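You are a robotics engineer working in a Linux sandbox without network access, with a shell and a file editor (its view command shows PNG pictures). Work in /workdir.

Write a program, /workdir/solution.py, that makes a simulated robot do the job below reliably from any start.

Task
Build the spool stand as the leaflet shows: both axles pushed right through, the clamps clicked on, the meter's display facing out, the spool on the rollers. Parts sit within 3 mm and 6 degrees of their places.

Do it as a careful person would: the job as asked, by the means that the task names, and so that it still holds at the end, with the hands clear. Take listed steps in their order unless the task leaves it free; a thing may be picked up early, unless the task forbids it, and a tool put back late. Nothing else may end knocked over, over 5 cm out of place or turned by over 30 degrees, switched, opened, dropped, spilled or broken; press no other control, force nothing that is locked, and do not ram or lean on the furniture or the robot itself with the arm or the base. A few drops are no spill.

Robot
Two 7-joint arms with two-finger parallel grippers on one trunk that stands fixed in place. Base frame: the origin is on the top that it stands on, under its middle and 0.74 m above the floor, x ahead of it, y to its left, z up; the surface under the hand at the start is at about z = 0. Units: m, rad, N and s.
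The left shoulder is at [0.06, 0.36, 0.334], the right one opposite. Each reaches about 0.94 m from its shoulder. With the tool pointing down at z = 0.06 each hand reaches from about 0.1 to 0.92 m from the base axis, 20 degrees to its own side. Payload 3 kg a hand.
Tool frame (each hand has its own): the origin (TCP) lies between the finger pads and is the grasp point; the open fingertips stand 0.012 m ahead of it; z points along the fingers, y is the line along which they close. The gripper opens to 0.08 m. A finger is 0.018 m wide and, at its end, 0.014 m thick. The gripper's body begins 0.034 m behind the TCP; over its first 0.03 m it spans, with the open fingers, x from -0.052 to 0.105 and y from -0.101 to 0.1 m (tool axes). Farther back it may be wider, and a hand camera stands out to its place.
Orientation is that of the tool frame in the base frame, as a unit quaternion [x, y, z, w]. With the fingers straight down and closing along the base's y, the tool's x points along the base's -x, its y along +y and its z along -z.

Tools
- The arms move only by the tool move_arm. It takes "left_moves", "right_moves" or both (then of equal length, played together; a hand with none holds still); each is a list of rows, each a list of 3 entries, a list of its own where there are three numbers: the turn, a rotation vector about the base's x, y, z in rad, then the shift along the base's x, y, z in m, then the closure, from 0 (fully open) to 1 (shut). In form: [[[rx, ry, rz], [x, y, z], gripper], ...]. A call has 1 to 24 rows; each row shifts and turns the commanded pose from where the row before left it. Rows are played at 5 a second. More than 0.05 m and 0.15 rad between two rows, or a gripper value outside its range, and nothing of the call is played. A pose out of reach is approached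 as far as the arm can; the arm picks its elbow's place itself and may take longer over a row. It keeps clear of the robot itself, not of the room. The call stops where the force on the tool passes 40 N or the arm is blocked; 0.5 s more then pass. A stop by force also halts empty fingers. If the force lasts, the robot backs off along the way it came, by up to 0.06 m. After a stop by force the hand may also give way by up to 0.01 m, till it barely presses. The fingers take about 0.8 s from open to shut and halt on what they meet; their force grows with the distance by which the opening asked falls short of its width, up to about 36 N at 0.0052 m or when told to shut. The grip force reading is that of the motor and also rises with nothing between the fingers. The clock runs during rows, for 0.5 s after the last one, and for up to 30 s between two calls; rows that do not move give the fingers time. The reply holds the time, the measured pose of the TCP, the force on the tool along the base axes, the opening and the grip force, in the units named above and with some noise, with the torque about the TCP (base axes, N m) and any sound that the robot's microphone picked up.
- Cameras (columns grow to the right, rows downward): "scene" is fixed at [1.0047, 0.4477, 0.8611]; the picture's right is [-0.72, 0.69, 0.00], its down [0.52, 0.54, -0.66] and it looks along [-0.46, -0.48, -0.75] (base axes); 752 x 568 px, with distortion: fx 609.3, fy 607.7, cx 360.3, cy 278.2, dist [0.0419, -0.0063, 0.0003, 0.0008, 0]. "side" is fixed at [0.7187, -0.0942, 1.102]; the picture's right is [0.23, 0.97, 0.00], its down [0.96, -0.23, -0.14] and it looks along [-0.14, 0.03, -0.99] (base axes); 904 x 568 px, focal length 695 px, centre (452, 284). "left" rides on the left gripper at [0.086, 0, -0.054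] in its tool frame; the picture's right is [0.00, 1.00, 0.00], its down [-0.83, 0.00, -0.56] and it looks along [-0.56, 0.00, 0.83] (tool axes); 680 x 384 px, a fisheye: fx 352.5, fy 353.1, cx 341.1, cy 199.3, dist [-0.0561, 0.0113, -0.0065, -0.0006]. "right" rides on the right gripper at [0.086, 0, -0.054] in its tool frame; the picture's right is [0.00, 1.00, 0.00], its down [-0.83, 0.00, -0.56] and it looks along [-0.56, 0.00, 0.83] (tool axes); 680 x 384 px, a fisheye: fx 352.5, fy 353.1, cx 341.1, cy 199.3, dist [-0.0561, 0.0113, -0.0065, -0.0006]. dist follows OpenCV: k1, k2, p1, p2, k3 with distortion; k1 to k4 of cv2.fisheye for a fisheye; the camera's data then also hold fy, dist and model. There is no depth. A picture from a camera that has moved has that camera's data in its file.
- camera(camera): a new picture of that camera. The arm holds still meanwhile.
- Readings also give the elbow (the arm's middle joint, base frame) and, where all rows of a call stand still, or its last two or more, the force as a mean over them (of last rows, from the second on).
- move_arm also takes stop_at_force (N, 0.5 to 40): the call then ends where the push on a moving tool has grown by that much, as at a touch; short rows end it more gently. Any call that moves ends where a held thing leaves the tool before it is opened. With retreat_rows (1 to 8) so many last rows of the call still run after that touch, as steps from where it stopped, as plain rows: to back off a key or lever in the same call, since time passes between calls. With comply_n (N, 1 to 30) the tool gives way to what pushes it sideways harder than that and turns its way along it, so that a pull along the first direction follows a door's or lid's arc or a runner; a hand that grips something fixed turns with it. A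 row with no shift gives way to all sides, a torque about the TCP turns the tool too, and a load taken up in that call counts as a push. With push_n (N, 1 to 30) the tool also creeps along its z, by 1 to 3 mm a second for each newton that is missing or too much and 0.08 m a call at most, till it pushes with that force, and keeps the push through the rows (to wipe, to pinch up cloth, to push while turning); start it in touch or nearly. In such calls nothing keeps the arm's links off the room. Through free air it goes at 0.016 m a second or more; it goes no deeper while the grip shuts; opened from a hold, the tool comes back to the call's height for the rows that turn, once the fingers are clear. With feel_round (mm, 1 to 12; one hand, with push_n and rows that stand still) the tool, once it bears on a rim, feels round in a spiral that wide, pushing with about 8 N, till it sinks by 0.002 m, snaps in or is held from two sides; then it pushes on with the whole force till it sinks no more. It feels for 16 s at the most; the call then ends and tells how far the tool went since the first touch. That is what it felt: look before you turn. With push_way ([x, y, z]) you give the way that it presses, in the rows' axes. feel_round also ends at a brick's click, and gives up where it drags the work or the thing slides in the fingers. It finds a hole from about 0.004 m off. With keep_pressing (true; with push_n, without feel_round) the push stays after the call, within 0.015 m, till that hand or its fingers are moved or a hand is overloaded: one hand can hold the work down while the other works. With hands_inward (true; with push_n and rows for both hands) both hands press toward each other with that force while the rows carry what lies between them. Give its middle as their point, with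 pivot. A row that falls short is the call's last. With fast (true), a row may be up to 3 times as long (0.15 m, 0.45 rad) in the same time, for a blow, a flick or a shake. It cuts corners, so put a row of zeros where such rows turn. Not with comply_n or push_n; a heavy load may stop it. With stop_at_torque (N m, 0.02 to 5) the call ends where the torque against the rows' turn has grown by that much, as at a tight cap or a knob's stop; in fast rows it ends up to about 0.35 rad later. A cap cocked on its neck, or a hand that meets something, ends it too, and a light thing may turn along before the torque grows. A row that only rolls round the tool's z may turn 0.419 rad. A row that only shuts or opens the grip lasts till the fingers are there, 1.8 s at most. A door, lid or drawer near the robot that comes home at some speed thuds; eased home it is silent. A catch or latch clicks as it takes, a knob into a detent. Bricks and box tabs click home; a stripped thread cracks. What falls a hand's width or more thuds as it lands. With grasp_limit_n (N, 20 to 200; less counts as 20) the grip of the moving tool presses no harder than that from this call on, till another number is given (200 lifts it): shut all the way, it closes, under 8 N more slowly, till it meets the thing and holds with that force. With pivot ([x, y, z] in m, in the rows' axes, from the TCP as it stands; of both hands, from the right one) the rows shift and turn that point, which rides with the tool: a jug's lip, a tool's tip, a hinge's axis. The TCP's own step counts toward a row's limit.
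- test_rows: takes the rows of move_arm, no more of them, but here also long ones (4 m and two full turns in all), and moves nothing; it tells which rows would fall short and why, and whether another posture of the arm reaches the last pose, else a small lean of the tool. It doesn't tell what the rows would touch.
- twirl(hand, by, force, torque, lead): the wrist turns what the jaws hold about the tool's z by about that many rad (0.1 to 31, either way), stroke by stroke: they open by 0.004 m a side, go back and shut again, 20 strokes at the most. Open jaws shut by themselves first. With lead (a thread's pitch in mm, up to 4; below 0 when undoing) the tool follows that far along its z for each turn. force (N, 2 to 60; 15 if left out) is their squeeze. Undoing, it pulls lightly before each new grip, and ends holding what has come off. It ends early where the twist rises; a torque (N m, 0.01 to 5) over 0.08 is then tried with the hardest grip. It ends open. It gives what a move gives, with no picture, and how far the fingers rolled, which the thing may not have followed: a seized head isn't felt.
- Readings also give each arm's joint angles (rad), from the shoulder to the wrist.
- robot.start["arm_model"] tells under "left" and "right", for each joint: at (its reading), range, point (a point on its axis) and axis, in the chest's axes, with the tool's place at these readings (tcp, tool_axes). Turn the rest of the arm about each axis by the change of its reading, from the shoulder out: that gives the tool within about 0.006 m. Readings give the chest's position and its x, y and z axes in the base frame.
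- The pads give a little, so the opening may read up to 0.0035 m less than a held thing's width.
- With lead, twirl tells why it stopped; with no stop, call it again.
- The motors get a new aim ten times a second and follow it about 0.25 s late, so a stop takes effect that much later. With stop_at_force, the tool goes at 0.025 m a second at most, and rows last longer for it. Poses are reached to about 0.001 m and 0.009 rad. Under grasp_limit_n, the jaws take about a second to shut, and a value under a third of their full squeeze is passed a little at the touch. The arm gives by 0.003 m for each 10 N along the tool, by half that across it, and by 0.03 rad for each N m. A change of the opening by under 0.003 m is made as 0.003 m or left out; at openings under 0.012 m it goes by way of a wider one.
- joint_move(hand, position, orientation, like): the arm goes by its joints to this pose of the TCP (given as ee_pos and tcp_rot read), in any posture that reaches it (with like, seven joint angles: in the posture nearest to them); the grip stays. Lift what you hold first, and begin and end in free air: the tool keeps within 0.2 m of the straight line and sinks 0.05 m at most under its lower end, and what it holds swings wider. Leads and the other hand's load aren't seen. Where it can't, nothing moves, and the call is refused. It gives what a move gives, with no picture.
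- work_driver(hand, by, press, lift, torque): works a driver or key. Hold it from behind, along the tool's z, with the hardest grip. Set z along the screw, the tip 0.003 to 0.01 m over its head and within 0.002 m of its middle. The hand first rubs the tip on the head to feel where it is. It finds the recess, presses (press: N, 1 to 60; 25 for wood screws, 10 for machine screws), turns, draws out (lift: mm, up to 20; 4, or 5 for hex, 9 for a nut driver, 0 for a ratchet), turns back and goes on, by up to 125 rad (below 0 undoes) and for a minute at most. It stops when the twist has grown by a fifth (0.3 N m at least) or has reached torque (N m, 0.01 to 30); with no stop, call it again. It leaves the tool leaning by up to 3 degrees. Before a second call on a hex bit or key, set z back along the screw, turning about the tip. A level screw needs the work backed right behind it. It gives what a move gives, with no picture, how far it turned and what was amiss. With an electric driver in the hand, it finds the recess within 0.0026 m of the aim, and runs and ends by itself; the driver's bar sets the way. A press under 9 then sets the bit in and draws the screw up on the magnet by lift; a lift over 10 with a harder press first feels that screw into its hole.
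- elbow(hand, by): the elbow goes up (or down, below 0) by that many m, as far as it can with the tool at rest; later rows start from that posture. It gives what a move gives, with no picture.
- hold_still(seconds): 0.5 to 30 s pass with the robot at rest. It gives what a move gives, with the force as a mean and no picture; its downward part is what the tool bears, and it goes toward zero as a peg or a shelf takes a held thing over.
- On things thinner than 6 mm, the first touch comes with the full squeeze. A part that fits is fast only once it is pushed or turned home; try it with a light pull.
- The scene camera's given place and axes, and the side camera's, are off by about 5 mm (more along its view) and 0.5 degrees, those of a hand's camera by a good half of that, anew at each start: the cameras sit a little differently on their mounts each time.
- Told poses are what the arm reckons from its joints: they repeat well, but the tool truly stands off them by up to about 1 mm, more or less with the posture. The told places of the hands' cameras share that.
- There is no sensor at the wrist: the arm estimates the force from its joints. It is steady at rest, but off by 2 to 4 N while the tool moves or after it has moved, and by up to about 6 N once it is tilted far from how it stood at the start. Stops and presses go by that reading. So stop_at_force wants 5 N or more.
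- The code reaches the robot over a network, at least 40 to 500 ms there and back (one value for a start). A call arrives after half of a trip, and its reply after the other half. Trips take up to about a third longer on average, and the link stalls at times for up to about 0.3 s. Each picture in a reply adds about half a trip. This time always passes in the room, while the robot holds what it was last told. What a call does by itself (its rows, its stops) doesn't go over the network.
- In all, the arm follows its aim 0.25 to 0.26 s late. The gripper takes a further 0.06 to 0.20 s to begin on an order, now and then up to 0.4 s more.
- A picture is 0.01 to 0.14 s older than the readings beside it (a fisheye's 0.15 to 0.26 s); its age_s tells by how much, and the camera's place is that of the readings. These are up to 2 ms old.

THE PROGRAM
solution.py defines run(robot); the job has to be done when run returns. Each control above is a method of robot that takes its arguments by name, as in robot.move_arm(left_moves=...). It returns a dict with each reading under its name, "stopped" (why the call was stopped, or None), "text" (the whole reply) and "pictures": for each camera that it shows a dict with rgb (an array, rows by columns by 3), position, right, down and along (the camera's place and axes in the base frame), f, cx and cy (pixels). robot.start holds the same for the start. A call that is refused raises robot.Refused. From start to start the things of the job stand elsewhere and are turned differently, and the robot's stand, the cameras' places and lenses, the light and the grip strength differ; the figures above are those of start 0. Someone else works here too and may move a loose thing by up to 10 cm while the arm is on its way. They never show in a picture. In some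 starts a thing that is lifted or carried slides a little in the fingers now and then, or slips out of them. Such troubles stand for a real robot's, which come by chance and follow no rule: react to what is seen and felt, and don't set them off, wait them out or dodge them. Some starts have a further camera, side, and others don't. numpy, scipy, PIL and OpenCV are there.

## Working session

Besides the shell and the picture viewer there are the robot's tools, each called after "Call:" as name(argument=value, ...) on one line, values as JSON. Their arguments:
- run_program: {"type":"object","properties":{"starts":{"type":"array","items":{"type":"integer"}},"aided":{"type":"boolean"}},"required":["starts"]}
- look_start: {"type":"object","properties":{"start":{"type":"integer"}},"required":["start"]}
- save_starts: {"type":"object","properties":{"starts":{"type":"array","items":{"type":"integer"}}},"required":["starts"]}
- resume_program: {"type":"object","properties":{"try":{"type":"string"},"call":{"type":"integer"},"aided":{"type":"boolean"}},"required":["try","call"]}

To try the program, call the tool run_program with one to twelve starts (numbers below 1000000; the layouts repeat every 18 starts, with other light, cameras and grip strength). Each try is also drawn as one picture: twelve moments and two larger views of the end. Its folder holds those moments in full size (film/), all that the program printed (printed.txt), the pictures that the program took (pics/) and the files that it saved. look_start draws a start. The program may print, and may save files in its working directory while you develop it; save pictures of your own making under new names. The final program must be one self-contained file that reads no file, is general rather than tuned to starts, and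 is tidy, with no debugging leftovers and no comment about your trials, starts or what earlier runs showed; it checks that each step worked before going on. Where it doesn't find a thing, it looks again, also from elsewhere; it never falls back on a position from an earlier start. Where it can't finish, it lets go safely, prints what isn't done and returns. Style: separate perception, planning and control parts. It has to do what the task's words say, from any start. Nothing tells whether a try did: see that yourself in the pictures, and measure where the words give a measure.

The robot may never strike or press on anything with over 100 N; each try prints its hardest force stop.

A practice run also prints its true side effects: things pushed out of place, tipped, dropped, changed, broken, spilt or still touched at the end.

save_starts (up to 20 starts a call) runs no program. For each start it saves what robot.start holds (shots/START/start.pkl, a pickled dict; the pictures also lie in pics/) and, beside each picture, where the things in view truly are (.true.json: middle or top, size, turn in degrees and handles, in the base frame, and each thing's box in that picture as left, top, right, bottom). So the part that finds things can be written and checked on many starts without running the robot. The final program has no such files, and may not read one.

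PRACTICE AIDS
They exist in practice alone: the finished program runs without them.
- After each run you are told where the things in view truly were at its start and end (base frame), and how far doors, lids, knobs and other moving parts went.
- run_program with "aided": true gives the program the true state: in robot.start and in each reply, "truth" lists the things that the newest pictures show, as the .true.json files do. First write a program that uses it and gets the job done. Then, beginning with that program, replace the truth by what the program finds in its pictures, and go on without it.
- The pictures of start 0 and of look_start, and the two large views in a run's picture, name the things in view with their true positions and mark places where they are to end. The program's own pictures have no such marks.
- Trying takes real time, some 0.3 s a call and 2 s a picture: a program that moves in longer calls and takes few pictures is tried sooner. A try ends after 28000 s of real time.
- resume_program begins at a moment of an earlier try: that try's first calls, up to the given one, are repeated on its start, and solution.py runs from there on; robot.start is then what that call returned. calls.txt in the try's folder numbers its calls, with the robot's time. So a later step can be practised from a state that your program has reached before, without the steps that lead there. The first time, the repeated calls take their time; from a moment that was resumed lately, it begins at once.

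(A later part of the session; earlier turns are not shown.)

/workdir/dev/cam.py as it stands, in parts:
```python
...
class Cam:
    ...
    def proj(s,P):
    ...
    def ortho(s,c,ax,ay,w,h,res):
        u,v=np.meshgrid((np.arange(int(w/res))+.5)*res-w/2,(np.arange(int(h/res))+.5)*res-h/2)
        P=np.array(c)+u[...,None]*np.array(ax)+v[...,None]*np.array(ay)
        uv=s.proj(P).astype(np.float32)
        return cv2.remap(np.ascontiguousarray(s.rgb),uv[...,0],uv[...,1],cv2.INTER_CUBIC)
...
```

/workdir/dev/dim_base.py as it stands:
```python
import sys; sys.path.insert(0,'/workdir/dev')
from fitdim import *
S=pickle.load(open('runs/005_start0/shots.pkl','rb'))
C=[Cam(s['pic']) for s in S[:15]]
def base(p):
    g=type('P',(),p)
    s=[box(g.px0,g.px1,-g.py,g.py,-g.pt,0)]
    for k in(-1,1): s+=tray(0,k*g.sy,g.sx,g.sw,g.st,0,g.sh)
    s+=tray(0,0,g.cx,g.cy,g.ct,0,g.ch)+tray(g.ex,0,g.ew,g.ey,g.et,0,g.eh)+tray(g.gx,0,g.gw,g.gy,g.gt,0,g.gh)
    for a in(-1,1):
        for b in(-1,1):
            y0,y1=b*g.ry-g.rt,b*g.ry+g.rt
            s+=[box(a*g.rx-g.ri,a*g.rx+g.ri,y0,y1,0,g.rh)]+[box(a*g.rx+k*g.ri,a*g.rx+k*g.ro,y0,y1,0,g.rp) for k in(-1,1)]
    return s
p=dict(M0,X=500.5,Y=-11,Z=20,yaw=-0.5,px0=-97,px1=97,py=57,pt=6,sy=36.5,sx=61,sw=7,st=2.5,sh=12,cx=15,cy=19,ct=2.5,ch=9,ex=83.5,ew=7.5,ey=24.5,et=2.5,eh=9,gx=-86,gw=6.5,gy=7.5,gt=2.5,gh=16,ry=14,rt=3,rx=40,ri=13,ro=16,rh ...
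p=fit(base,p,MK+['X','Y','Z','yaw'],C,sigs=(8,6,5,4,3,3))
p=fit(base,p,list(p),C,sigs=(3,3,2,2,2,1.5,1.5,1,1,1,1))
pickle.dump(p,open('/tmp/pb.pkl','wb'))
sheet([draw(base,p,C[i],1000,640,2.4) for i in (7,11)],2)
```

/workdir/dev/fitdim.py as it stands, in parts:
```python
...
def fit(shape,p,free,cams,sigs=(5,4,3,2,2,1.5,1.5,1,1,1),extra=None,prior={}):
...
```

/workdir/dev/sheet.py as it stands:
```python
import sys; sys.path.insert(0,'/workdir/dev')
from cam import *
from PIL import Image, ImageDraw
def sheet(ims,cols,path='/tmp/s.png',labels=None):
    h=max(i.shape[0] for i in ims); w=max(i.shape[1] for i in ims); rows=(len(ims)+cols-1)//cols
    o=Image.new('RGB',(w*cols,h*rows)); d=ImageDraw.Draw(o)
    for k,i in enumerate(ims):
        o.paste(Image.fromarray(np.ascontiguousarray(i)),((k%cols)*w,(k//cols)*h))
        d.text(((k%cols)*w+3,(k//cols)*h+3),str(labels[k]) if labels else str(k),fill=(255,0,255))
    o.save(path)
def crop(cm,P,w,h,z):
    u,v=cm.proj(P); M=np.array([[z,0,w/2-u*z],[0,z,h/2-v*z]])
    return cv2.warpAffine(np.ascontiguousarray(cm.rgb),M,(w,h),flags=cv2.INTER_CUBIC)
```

View /tmp/s.png

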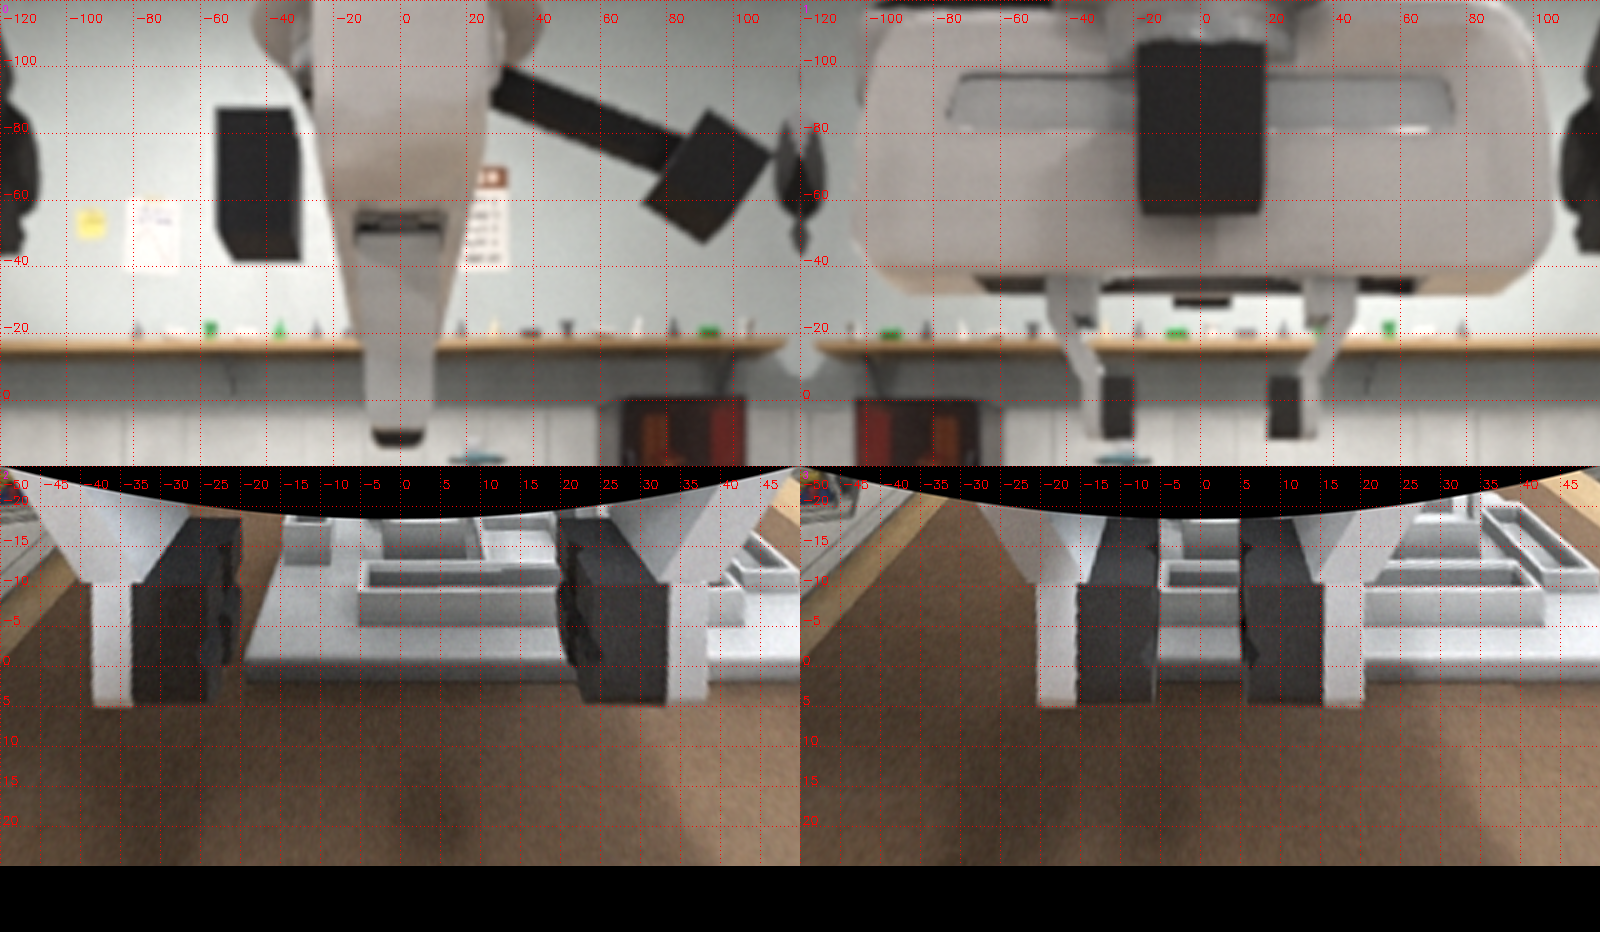

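```bash
cd /workdir
mkdir -p src; cat > src/10_geometry.py <<'E'
"""Builds the spool stand from the kit on the bench, in the order of its leaflet.

Parts: geometry, the kit's description, perception, planning, control and the job itself.
Poses are 4 x 4 matrices and lengths are in metres, but shapes are written in millimetres.
"""
import itertools
from dataclasses import dataclass, field
from functools import lru_cache

import cv2
import numpy as np
from scipy.ndimage import gaussian_filter1d
from scipy.spatial.transform import Rotation

MM = 1e-3
DEG = np.pi / 180
X, Y, Z = np.eye(3)


class Trouble(Exception):
    """A step did not work."""


# ---------------------------------------------------------------------------------------------
# Geometry
# ---------------------------------------------------------------------------------------------

def turn(vector):
    """The rotation matrix of a rotation vector."""
    return Rotation.from_rotvec(vector).as_matrix()


def turn_between(start, end):
    """The rotation vector, in outer axes, that takes the axes of one pose to those of another."""
    return Rotation.from_matrix(end[:3, :3] @ start[:3, :3].T).as_rotvec()


def swing(start, end):
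    """The shortest rotation vector that takes one unit vector to another."""
    axis = np.cross(start, end)
    return axis / (np.linalg.norm(axis) + 1e-12) * np.arctan2(np.linalg.norm(axis), start @ end)


def make_pose(position=(0, 0, 0), rotation=None):
    pose = np.eye(4)
    pose[:3, 3] = position
    if rotation is not None:
        pose[:3, :3] = rotation
    return pose


def invert(pose):
    return make_pose(-pose[:3, :3].T @ pose[:3, 3], pose[:3, :3].T)


def carry(pose, points):
    """Points given in a pose's frame, in the outer frame."""
    return np.asarray(points) @ pose[:3, :3].T + pose[:3, 3]


def moved(pose, shift=(0, 0, 0), rotation=(0, 0, 0), about=None):
    """A pose turned about a point (its origin by default) and shifted, all in outer axes."""
    about = pose[:3, 3] if about is None else about
    matrix = turn(rotation)
    return make_pose(about + matrix @ (pose[:3, 3] - about) + shift, matrix @ pose[:3, :3])


def distance(first, second):
    return float(np.linalg.norm(first[:3, 3] - second[:3, 3]))


def angle(first, second):
    return float(np.linalg.norm(turn_between(first, second)))


def box(x0, x1, y0, y1, z0, z1):
    """A solid, as (axis, centre, half size); a box has no axis."""
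    low, high = np.array([x0, y0, z0]) * MM, np.array([x1, y1, z1]) * MM
    return -1, (low + high) / 2, np.abs(high - low) / 2


def cylinder(axis, radius, start, end, centre=(0, 0, 0)):
    centre, half = np.array(centre, float), np.full(3, float(radius))
    centre[axis], half[axis] = (start + end) / 2, abs(end - start) / 2
    return axis, centre * MM, half * MM


def tray(x, y, half_x, half_y, wall, z0, z1):
    """Four walls round an opening."""
    return ([box(x - half_x - wall, x + half_x + wall, y + s * half_y, y + s * (half_y + wall), z0, z1)
             for s in (-1, 1)]
            + [box(x + s * half_x, x + s * (half_x + wall), y - half_y, y + half_y, z0, z1) for s in (-1, 1)])


class Shape:
    """A union of boxes and cylinders, with samples of its edges."""

    def __init__(self, solids, step=2.0):
        self.axes = np.array([solid[0] for solid in solids])
        self.centres = np.array([solid[1] for solid in solids])
        self.halves = np.array([solid[2] for solid in solids])
        self.step = step * MM
        self.round = [(j, axis, [k for k in range(3) if k != axis])
                      for j, axis in enumerate(self.axes) if axis >= 0]
        self.corners = [self._corners(*solid) for solid in solids]
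        low, high = (self.centres - self.halves).min(0), (self.centres + self.halves).max(0)
        self.middle, self.radius = (low + high) / 2, np.linalg.norm(high - low) / 2

    @staticmethod
    def _corners(axis, centre, half):
        if axis < 0:
            return centre + half * np.array(list(itertools.product((-1, 1), repeat=3)))
        ring = [(end, np.cos(t), np.sin(t)) for end in (-1, 1) for t in np.arange(24) * np.pi / 12]
        return centre + half * np.roll(ring, axis, axis=1)

    def _along(self, half):
        count = max(1, int((2 * half - 1.5 * MM) / self.step))
        return ((np.arange(count) + 0.5) / count * 2 - 1) * (1 - 0.75 * MM / half)

    @lru_cache(maxsize=None)
    def creases(self):
        """Points and tangents of the edges of the union."""
        rows = []
        for axis, centre, half in zip(self.axes, self.centres, self.halves):
            if axis >= 0:
                count = int(9 * np.delete(half, axis)[0] / self.step)
                for end, t in itertools.product((-1, 1), np.arange(count) * 2 * np.pi / count):
                    rows.append((centre + half * np.roll((end, np.cos(t), np.sin(t)), axis),
                                 np.roll((0, -np.sin(t), np.cos(t)), axis), np.roll(X, axis)))
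                continue
            for k in np.flatnonzero(half > 1.4 * MM):
                for t, a, b in itertools.product(self._along(half[k]), (-1, 1), (-1, 1)):
                    rows.append((centre + half * np.roll((t, a, b), k), np.roll(X, k), np.roll(Y, k)))
        points, tangents, sides = np.array(rows).transpose(1, 0, 2)
        filled = sum(self.distance(points + 0.05 * MM * (a * sides + b * np.cross(tangents, sides))) < 0
                     for a in (-1, 1) for b in (-1, 1))
        return points[filled % 2 == 1], tangents[filled % 2 == 1]

    def edges(self, eye):
        """The creases and the cylinders' limbs, as seen from a point."""
        points, tangents = ([part] for part in self.creases())
        for j, axis, _ in self.round:
            _, u, v = np.roll(eye - self.centres[j], -axis)
            ratio = np.delete(self.halves[j], axis)[0] / np.hypot(u, v)
            along = self._along(self.halves[j, axis])
            for t in np.arctan2(v, u) + np.array([-1, 1]) * np.arccos(min(ratio, 1.0)):
                unit = np.column_stack([along, np.full(len(along), np.cos(t)), np.full(len(along), np.sin(t))])
                points.append(self.centres[j] + self.halves[j] * np.roll(unit, axis, axis=1))
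                tangents.append(np.tile(np.roll(X, axis), (len(along), 1)))
        return np.vstack(points), np.vstack(tangents)

    @lru_cache(maxsize=None)
    def skin(self, spacing):
        """Points on the surface."""
        points = []
        for axis, centre, half in zip(self.axes, self.centres, self.halves):
            grid = np.array(list(itertools.product(*(np.linspace(-1, 1, int(2 * h / spacing) + 2) for h in half))))
            grid = grid[np.abs(grid).max(1) > 0.999]
            if axis >= 0:
                across = [k for k in range(3) if k != axis]
                grid[:, across] /= np.maximum(np.linalg.norm(grid[:, across], axis=1), 1)[:, None]
            points.append(centre + half * grid)
        return np.vstack(points)

    def distance(self, points):
        """Signed distance of points from the surface."""
        offsets = points[:, None] - self.centres
        excess = np.abs(offsets) - self.halves
        for j, _, across in self.round:
            excess[:, j, across[0]] = np.linalg.norm(offsets[:, j, across], axis=1) - self.halves[j, across[0]]
            excess[:, j, across[1]] = -1
        return (np.linalg.norm(np.maximum(excess, 0), axis=2) + np.minimum(excess.max(2), 0)).min(1)

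    def hides(self, eye, points, margin):
        """Which points lie behind the shape, grown by a margin, as seen from the eye."""
        halves = np.maximum(self.halves + margin, 1e-5)
        origin, ray = (eye - self.centres) / halves, (points - eye)[:, None] / halves + 1e-12
        first, second = (-1 - origin) / ray, (1 - origin) / ray
        enter, leave = np.minimum(first, second).max(2), np.maximum(first, second).min(2)
        for j, _, across in self.round:
            start, way = origin[j, across], ray[:, j, across]
            a, b = (way ** 2).sum(1), way @ start
            root = np.sqrt(np.maximum(b * b - a * (start @ start - 1), 0))
            enter[:, j] = np.maximum(enter[:, j], (-b - root) / a)
            leave[:, j] = np.minimum(leave[:, j], (-b + root) / a)
        return ((enter < leave) & (enter < 1) & (leave > 0)).any(1)


@dataclass(eq=False)
class Body:
    """A shape at a pose."""
    shape: Shape
    pose: np.ndarray

    @property
    def middle(self):
        return carry(self.pose, self.shape.middle)

    @property
    def corners(self):
        return carry(self.pose, np.vstack(self.shape.corners))

    def distance(self, points):
        return self.shape.distance(carry(invert(self.pose), points))

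    def hides(self, eye, points, margin):
        inverse = invert(self.pose)
        return self.shape.hides(carry(inverse, eye), carry(inverse, points), margin)
E
cat > /tmp/a.py <<'E'
import sys; sys.path.insert(0,'/workdir/dev')
from sheet import *
import json
st={}
for s in list(range(18))+[18,19,21,24,34,1000,5003,77777]:
    d=start(s); T={}
    for cam in('scene','left','right'):
        for x in json.load(open(f'shots/{s}/pics/000_{cam}.true.json'))['things']: T[(x['name'],tuple(x['centre']))]=x
    cl=[x for x in T.values() if x['name']=='filament guide'][0]; yaw=np.radians(cl['yaw']-90); Rz=np.array([[np.cos(yaw),-np.sin(yaw),0],[np.sin(yaw),np.cos(yaw),0],[0,0,1]])
    def W(p): return (np.array(p)-[0.42,-0.135,0])@Rz.T+np.array(cl['centre'])*[1,1,0]
    for cam in('left','right'):
        c=Cam(d['pictures'][cam]); im=cv2.GaussianBlur(c.rgb.astype(np.float32),(0,0),0.8)+4
        def col(P):
            uv=c.proj(np.atleast_2d(P)); uv=uv[(uv[:,0]>60)&(uv[:,0]<620)&(uv[:,1]>3)&(uv[:,1]<280)].round().astype(int)
            if not len(uv): return None
            v=np.log(im[uv[:,1],uv[:,0]]); return np.median(np.c_[v[:,0]-v[:,1],v[:,2]-v[:,1],v[:,1]],0)
        g=np.mgrid[0.33:0.64:0.01,-0.44:0.44:0.01].reshape(2,-1).T
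        b=col(W(np.c_[g,np.full(len(g),0.008)])); st.setdefault('board',[]).append(b)
        def add(n,P):
            v=col(P)
            if v is not None: st.setdefault(n,[]).append(v-b)
        add('wood',W([[0.665,y,0] for y in np.arange(-.5,.5,.02)]))
        add('wood2',W([[x,y,0] for x in np.arange(.3,.6,.02) for y in(-.5,.5)]))
        add('base',W([[x,y,0.016] for x in np.arange(.45,.55,.01) for y in np.arange(-.03,.03,.01)]))
        for x in T.values():
            P=np.array(x['centre']); add(x['name'],P)
            if x['name']=='knobbed axle': add('knob',P+Rz@[0,0.046,0])
            if x['name']=='desiccant cartridge': add('carttop',P+[0,0,0.014])
            if x['name']=='sample spool': add('filament',P+[0,0,0.062])
for k,v in st.items():
    v=np.array(v); print(f'{k:20s}',len(v),*[np.round(np.percentile(v[:,i],[2,15,50,85,98]),2) for i in range(3)])
ims=[]
for s in (0,16):
    ims.append(Cam(start(s)['pictures']['side']).ortho([0.48,0,0.008],[0,1,0],[1,0,0],1.3,0.8,0.002))
sheet(ims,2)
E
python3 /tmp/a.py
```

```text
board                52 [0.15 0.17 0.2  0.23 0.25] [-0.3  -0.27 -0.24 -0.18 -0.16] [4.18 4.46 4.74 4.96 5.05]
wood                 52 [-0.21 -0.13 -0.07 -0.05 -0.03] [-0.08 -0.07 -0.05 -0.03 -0.  ] [0.43 0.47 0.68 0.82 0.97]
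base                 35 [-0.21 -0.19 -0.18 -0.18 -0.17] [0.16 0.17 0.18 0.19 0.21] [-0.3  -0.06  0.19  0.3   0.55]
side cheek           62 [-0.76 -0.71 -0.6  -0.45 -0.36] [0.53 0.64 0.73 0.79 0.84] [-0.63 -0.27  0.07  0.19  0.42]
red bearing          189 [-0.2  -0.16 -0.06  0.07  0.2 ] [-0.    0.12  0.17  0.2   0.24] [-0.91 -0.62 -0.14  0.28  0.78]
flanged roller       38 [-0.19 -0.19 -0.17 -0.16 -0.15] [0.17 0.18 0.19 0.21 0.23] [-0.9  -0.85 -0.43 -0.15  0.15]
knobbed axle         41 [-0.19 -0.19 -0.14 -0.05 -0.02] [0.04 0.07 0.19 0.22 0.24] [-0.7  -0.33  0.09  0.43  0.53]
knob                 43 [0.39 0.57 0.79 0.98 1.03] [0.13 0.19 0.21 0.22 0.22] [-1.2  -0.89 -0.59 -0.19 -0.05]
desiccant cartridge  52 [-0.21 -0.2  -0.18 -0.17 -0.09] [0.13 0.17 0.19 0.21 0.23] [-0.03  0.15  0.46  0.75  0.97]
carttop              52 [-0.21 -0.2  -0.19 -0.17 -0.17] [0.16 0.18 0.19 0.21 0.24] [-0.01  0.18  0.43  0.6   0.72]
filament guide       24 [-1.64 -1.58 -1.46 -0.97 -0.55] [-0.82 -0.75 -0.71 -0.58 -0.37] [-0.31 -0.16 -0.02  0.12  0.14]
bearing clamp        28 [-0.05 -0.03 -0.02  0.    0.04] [-1.51 -1.05 -0.95 -0.79 -0.64] [-0.31  0.29  0.51  0.71  0.83]
wood2                29 [-0.15 -0.03 -0.02 -0.01  0.  ] [-0.13 -0.12 -0.11 -0.08  0.  ] [0.38 0.49 0.55 0.66 0.8 ]
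humidity meter       9 [-0.19 -0.18 -0.14  0.04  0.07] [0.01 0.06 0.18 0.21 0.21] [-1.41 -1.37 -0.35 -0.26 -0.16]
```

View /tmp/s.png

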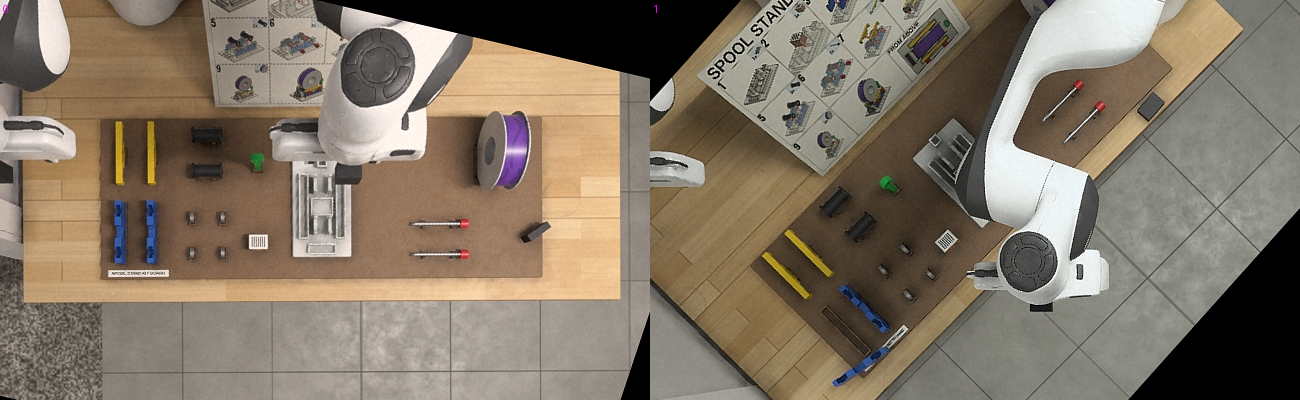

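```bash
cd /workdir
cat > /tmp/a.py <<'E'
import sys; sys.path.insert(0,'/workdir/dev')
from fitdim import *
src=open('dev/dim_base.py').read(); exec(src[src.index('def base'):src.index('p=dict')])
S=pickle.load(open('runs/005_start0/shots.pkl','rb'))
p0=pickle.load(open('/tmp/pb.pkl','rb'))
for gam in (1,1.5,2.2):
    C=[Cam(s['pic']) for s in S[:15]]
    for c in C: c.rgb=(255*(c.rgb/255.)**gam).astype(np.float32)
    p=fit(base,p0,list(p0),C,sigs=(1.5,1.5,1,1,1,1,1,1))
E
python3 /tmp/a.py
```

```text
n 28304 median res per view [0.32, 0.31, 0.36, 0.4, 0.37, 0.38, 0.32, 0.25, 0.3, 0.3, 0.28, 0.27, 0.23, 0.33, 0.38]
{'mx': -0.55, 'my': -1.31, 'mz': 4.39, 'ma': 0.12, 'mb': 0.13, 'mc': -0.11, 'X': 500.07, 'Y': -11.02, 'Z': 16.83, 'yaw': -0.06, 'px0': -97.36, 'px1': 97.63, 'py': 57.54, 'pt': 6.8, 'sy': 35.87, 'sx': 61.22, 'sw': 7.24, 'st': 1.94, 'sh': 13.98, 'cx': 15.31, 'cy': 19.31, 'ct': 2.09, 'ch': 8.67, 'ex': 82.87, 'ew': 8.16, 'ey': 25.01, 'et': 2.26, 'eh': 9.73, 'gx': -84.83, 'gw': 7.04, 'gy': 7.04, 'gt': 2.17, 'gh': 17.81, 'ry': 13.99, 'rt': 2.97, 'rx': 39.94, 'ri': 12.64, 'ro': 15.7, 'rh': 22.55, 'rp': 38.6}
n 28320 median res per view [0.33, 0.31, 0.34, 0.39, 0.36, 0.37, 0.31, 0.24, 0.31, 0.29, 0.27, 0.26, 0.23, 0.31, 0.38]
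{'mx': -0.55, 'my': -1.32, 'mz': 4.4, 'ma': 0.12, 'mb': 0.13, 'mc': -0.12, 'X': 500.07, 'Y': -11.01, 'Z': 16.8, 'yaw': -0.06, 'px0': -97.28, 'px1': 97.58, 'py': 57.47, 'pt': 6.79, 'sy': 35.88, 'sx': 61.26, 'sw': 7.28, 'st': 1.88, 'sh': 14.02, 'cx': 15.34, 'cy': 19.32, 'ct': 2.01, 'ch': 8.73, 'ex': 82.86, 'ew': 8.17, 'ey': 25.08, 'et': 2.18, 'eh': 9.8, 'gx': -84.81, 'gw': 7.08, 'gy': 7.08, 'gt': 2.11, 'gh': 17.82, 'ry': 13.98, 'rt': 2.93, 'rx': 39.94, 'ri': 12.65, 'ro': 15.68, 'rh': 22.55, 'rp': 38.63}
n 28328 median res per view [0.32, 0.29, 0.33, 0.38, 0.34, 0.36, 0.3, 0.22, 0.32, 0.29, 0.27, 0.26, 0.23, 0.29, 0.37]
{'mx': -0.57, 'my': -1.3, 'mz': 4.38, 'ma': 0.12, 'mb': 0.14, 'mc': -0.12, 'X': 500.07, 'Y': -11.0, 'Z': 16.74, 'yaw': -0.05, 'px0': -97.21, 'px1': 97.53, 'py': 57.41, 'pt': 6.68, 'sy': 35.89, 'sx': 61.32, 'sw': 7.32, 'st': 1.8, 'sh': 14.1, 'cx': 15.38, 'cy': 19.34, 'ct': 1.92, 'ch': 8.84, 'ex': 82.88, 'ew': 8.21, 'ey': 25.16, 'et': 2.07, 'eh': 9.86, 'gx': -84.81, 'gw': 7.12, 'gy': 7.14, 'gt': 2.03, 'gh': 17.87, 'ry': 13.97, 'rt': 2.89, 'rx': 39.95, 'ri': 12.66, 'ro': 15.66, 'rh': 22.57, 'rp': 38.72}
```

```bash
cd /workdir && ls -la . src dev runs shots | head -100 && cat src/10_geometry.py
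```

```text
.:
total 40
drwxr-xr-x  8 agent agent 4096 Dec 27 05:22 .
drwxr-xr-x 22 root  root  4096 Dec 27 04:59 ..
drwxr-xr-x  2 agent agent 4096 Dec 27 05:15 dev
drwxr-xr-x  2 agent agent 4096 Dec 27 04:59 pics
drwxr-xr-x  6 agent agent 4096 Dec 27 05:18 runs
drwxr-xr-x 28 agent agent 4096 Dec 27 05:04 shots
-rw-r--r--  1 agent agent 3807 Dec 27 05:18 solution.py
drwxr-xr-x  2 agent agent 4096 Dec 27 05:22 src
drwxr-xr-x  3 agent agent 4096 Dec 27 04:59 start0

dev:
total 36
drwxr-xr-x 2 agent agent 4096 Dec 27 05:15 .
drwxr-xr-x 8 agent agent 4096 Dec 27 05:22 ..
-rw-r--r-- 1 agent agent 1947 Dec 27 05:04 cam.py
-rw-r--r-- 1 agent agent 1067 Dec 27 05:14 dim_base.py
-rw-r--r-- 1 agent agent 3004 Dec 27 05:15 dim_parts.py
-rw-r--r-- 1 agent agent 6227 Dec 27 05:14 fitdim.py
-rw-r--r-- 1 agent agent 2249 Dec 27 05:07 mini.py
-rw-r--r-- 1 agent agent  705 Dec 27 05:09 sheet.py

runs:
total 24
drwxr-xr-x 6 agent agent 4096 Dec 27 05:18 .
drwxr-xr-x 8 agent agent 4096 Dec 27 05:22 ..
drwxr-xr-x 4 agent agent 4096 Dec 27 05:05 003_start0
drwxr-xr-x 4 agent agent 4096 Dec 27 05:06 004_start0
drwxr-xr-x 4 agent agent 4096 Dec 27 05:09 005_start0
drwxr-xr-x 4 agent agent 4096 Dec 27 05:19 006_start0

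shots:
total 112
drwxr-xr-x 28 agent agent 4096 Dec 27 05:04 .
drwxr-xr-x  8 agent agent 4096 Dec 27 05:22 ..
drwxr-xr-x  3 agent agent 4096 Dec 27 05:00 0
drwxr-xr-x  3 agent agent 4096 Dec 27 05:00 1
drwxr-xr-x  3 agent agent 4096 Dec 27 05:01 10
drwxr-xr-x  3 agent agent 4096 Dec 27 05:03 1000
drwxr-xr-x  3 agent agent 4096 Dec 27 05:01 11
drwxr-xr-x  3 agent agent 4096 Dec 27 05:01 12
drwxr-xr-x  3 agent agent 4096 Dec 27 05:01 13
drwxr-xr-x  3 agent agent 4096 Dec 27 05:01 14
drwxr-xr-x  3 agent agent 4096 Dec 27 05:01 15
drwxr-xr-x  3 agent agent 4096 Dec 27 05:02 16
drwxr-xr-x  3 agent agent 4096 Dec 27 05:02 17
drwxr-xr-x  3 agent agent 4096 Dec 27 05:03 18
drwxr-xr-x  3 agent agent 4096 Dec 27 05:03 19
drwxr-xr-x  3 agent agent 4096 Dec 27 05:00 2
drwxr-xr-x  3 agent agent 4096 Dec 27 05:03 21
drwxr-xr-x  3 agent agent 4096 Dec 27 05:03 24
drwxr-xr-x  3 agent agent 4096 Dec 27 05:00 3
drwxr-xr-x  3 agent agent 4096 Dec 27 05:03 34
drwxr-xr-x  3 agent agent 4096 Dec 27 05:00 4
drwxr-xr-x  3 agent agent 4096 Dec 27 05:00 5
drwxr-xr-x  3 agent agent 4096 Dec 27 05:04 5003
drwxr-xr-x  3 agent agent 4096 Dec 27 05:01 6
drwxr-xr-x  3 agent agent 4096 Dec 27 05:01 7
drwxr-xr-x  3 agent agent 4096 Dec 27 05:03 77777
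drwxr-xr-x  3 agent agent 4096 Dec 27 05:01 8
drwxr-xr-x  3 agent agent 4096 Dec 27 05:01 9

src:
total 20
drwxr-xr-x 2 agent agent 4096 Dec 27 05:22 .
drwxr-xr-x 8 agent agent 4096 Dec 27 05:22 ..
-rw-r--r-- 1 agent agent 8820 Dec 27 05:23 10_geometry.py
"""Builds the spool stand from the kit on the bench, in the order of its leaflet.

Parts: geometry, the kit's description, perception, planning, control and the job itself.
Poses are 4 x 4 matrices and lengths are in metres, but shapes are written in millimetres.
"""
import itertools
from dataclasses import dataclass, field
from functools import lru_cache

import cv2
import numpy as np
from scipy.ndimage import gaussian_filter1d
from scipy.spatial.transform import Rotation

MM = 1e-3
DEG = np.pi / 180
X, Y, Z = np.eye(3)


class Trouble(Exception):
    """A step did not work."""


# ---------------------------------------------------------------------------------------------
# Geometry
# ---------------------------------------------------------------------------------------------

def turn(vector):
    """The rotation matrix of a rotation vector."""
    return Rotation.from_rotvec(vector).as_matrix()


def turn_between(start, end):
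    """The rotation vector, in outer axes, that takes the axes of one pose to those of another."""
    return Rotation.from_matrix(end[:3, :3] @ start[:3, :3].T).as_rotvec()


def swing(start, end):
    """The shortest rotation vector that takes one unit vector to another."""
    axis = np.cross(start, end)
    return axis / (np.linalg.norm(axis) + 1e-12) * np.arctan2(np.linalg.norm(axis), start @ end)


def make_pose(position=(0, 0, 0), rotation=None):
    pose = np.eye(4)
    pose[:3, 3] = position
    if rotation is not None:
        pose[:3, :3] = rotation
    return pose


def invert(pose):
    return make_pose(-pose[:3, :3].T @ pose[:3, 3], pose[:3, :3].T)


def carry(pose, points):
    """Points given in a pose's frame, in the outer frame."""
    return np.asarray(points) @ pose[:3, :3].T + pose[:3, 3]


def moved(pose, shift=(0, 0, 0), rotation=(0, 0, 0), about=None):
    """A pose turned about a point (its origin by default) and shifted, all in outer axes."""
    about = pose[:3, 3] if about is None else about
    matrix = turn(rotation)
    return make_pose(about + matrix @ (pose[:3, 3] - about) + shift, matrix @ pose[:3, :3])


def distance(first, second):
    return float(np.linalg.norm(first[:3, 3] - second[:3, 3]))


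def angle(first, second):
    return float(np.linalg.norm(turn_between(first, second)))


def box(x0, x1, y0, y1, z0, z1):
    """A solid, as (axis, centre, half size); a box has no axis."""
    low, high = np.array([x0, y0, z0]) * MM, np.array([x1, y1, z1]) * MM
    return -1, (low + high) / 2, np.abs(high - low) / 2


def cylinder(axis, radius, start, end, centre=(0, 0, 0)):
    centre, half = np.array(centre, float), np.full(3, float(radius))
    centre[axis], half[axis] = (start + end) / 2, abs(end - start) / 2
    return axis, centre * MM, half * MM


def tray(x, y, half_x, half_y, wall, z0, z1):
    """Four walls round an opening."""
    return ([box(x - half_x - wall, x + half_x + wall, y + s * half_y, y + s * (half_y + wall), z0, z1)
             for s in (-1, 1)]
            + [box(x + s * half_x, x + s * (half_x + wall), y - half_y, y + half_y, z0, z1) for s in (-1, 1)])


class Shape:
    """A union of boxes and cylinders, with samples of its edges."""

    def __init__(self, solids, step=2.0):
        self.axes = np.array([solid[0] for solid in solids])
        self.centres = np.array([solid[1] for solid in solids])
        self.halves = np.array([solid[2] for solid in solids])
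        self.step = step * MM
        self.round = [(j, axis, [k for k in range(3) if k != axis])
                      for j, axis in enumerate(self.axes) if axis >= 0]
        self.corners = [self._corners(*solid) for solid in solids]
        low, high = (self.centres - self.halves).min(0), (self.centres + self.halves).max(0)
        self.middle, self.radius = (low + high) / 2, np.linalg.norm(high - low) / 2

    @staticmethod
    def _corners(axis, centre, half):
        if axis < 0:
            return centre + half * np.array(list(itertools.product((-1, 1), repeat=3)))
        ring = [(end, np.cos(t), np.sin(t)) for end in (-1, 1) for t in np.arange(24) * np.pi / 12]
        return centre + half * np.roll(ring, axis, axis=1)

    def _along(self, half):
        count = max(1, int((2 * half - 1.5 * MM) / self.step))
        return ((np.arange(count) + 0.5) / count * 2 - 1) * (1 - 0.75 * MM / half)

    @lru_cache(maxsize=None)
    def creases(self):
        """Points and tangents of the edges of the union."""
        rows = []
        for axis, centre, half in zip(self.axes, self.centres, self.halves):
            if axis >= 0:
                count = int(9 * np.delete(half, axis)[0] / self.step)
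                for end, t in itertools.product((-1, 1), np.arange(count) * 2 * np.pi / count):
                    rows.append((centre + half * np.roll((end, np.cos(t), np.sin(t)), axis),
                                 np.roll((0, -np.sin(t), np.cos(t)), axis), np.roll(X, axis)))
                continue
            for k in np.flatnonzero(half > 1.4 * MM):
                for t, a, b in itertools.product(self._along(half[k]), (-1, 1), (-1, 1)):
                    rows.append((centre + half * np.roll((t, a, b), k), np.roll(X, k), np.roll(Y, k)))
        points, tangents, sides = np.array(rows).transpose(1, 0, 2)
        filled = sum(self.distance(points + 0.05 * MM * (a * sides + b * np.cross(tangents, sides))) < 0
                     for a in (-1, 1) for b in (-1, 1))
        return points[filled % 2 == 1], tangents[filled % 2 == 1]

    def edges(self, eye):
        """The creases and the cylinders' limbs, as seen from a point."""
        points, tangents = ([part] for part in self.creases())
        for j, axis, _ in self.round:
            _, u, v = np.roll(eye - self.centres[j], -axis)
            ratio = np.delete(self.halves[j], axis)[0] / np.hypot(u, v)
            along = self._along(self.halves[j, axis])
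            for t in np.arctan2(v, u) + np.array([-1, 1]) * np.arccos(min(ratio, 1.0)):
                unit = np.column_stack([along, np.full(len(along), np.cos(t)), np.full(len(along), np.sin(t))])
                points.append(self.centres[j] + self.halves[j] * np.roll(unit, axis, axis=1))
                tangents.append(np.tile(np.roll(X, axis), (len(along), 1)))
        return np.vstack(points), np.vstack(tangents)

    @lru_cache(maxsize=None)
    def skin(self, spacing):
        """Points on the surface."""
        points = []
        for axis, centre, half in zip(self.axes, self.centres, self.halves):
            grid = np.array(list(itertools.product(*(np.linspace(-1, 1, int(2 * h / spacing) + 2) for h in half))))
            grid = grid[np.abs(grid).max(1) > 0.999]
            if axis >= 0:
                across = [k for k in range(3) if k != axis]
                grid[:, across] /= np.maximum(np.linalg.norm(grid[:, across], axis=1), 1)[:, None]
            points.append(centre + half * grid)
        return np.vstack(points)

    def distance(self, points):
        """Signed distance of points from the surface."""
        offsets = points[:, None] - self.centres
        excess = np.abs(offsets) - self.halves
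        for j, _, across in self.round:
            excess[:, j, across[0]] = np.linalg.norm(offsets[:, j, across], axis=1) - self.halves[j, across[0]]
            excess[:, j, across[1]] = -1
        return (np.linalg.norm(np.maximum(excess, 0), axis=2) + np.minimum(excess.max(2), 0)).min(1)

    def hides(self, eye, points, margin):
        """Which points lie behind the shape, grown by a margin, as seen from the eye."""
        halves = np.maximum(self.halves + margin, 1e-5)
        origin, ray = (eye - self.centres) / halves, (points - eye)[:, None] / halves + 1e-12
        first, second = (-1 - origin) / ray, (1 - origin) / ray
        enter, leave = np.minimum(first, second).max(2), np.maximum(first, second).min(2)
        for j, _, across in self.round:
            start, way = origin[j, across], ray[:, j, across]
            a, b = (way ** 2).sum(1), way @ start
            root = np.sqrt(np.maximum(b * b - a * (start @ start - 1), 0))
            enter[:, j] = np.maximum(enter[:, j], (-b - root) / a)
            leave[:, j] = np.minimum(leave[:, j], (-b + root) / a)
        return ((enter < leave) & (enter < 1) & (leave > 0)).any(1)


@dataclass(eq=False)
class Body:
    """A shape at a pose."""
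    shape: Shape
    pose: np.ndarray

    @property
    def middle(self):
        return carry(self.pose, self.shape.middle)

    @property
    def corners(self):
        return carry(self.pose, np.vstack(self.shape.corners))

    def distance(self, points):
        return self.shape.distance(carry(invert(self.pose), points))

    def hides(self, eye, points, margin):
        inverse = invert(self.pose)
        return self.shape.hides(carry(inverse, eye), carry(inverse, points), margin)
```

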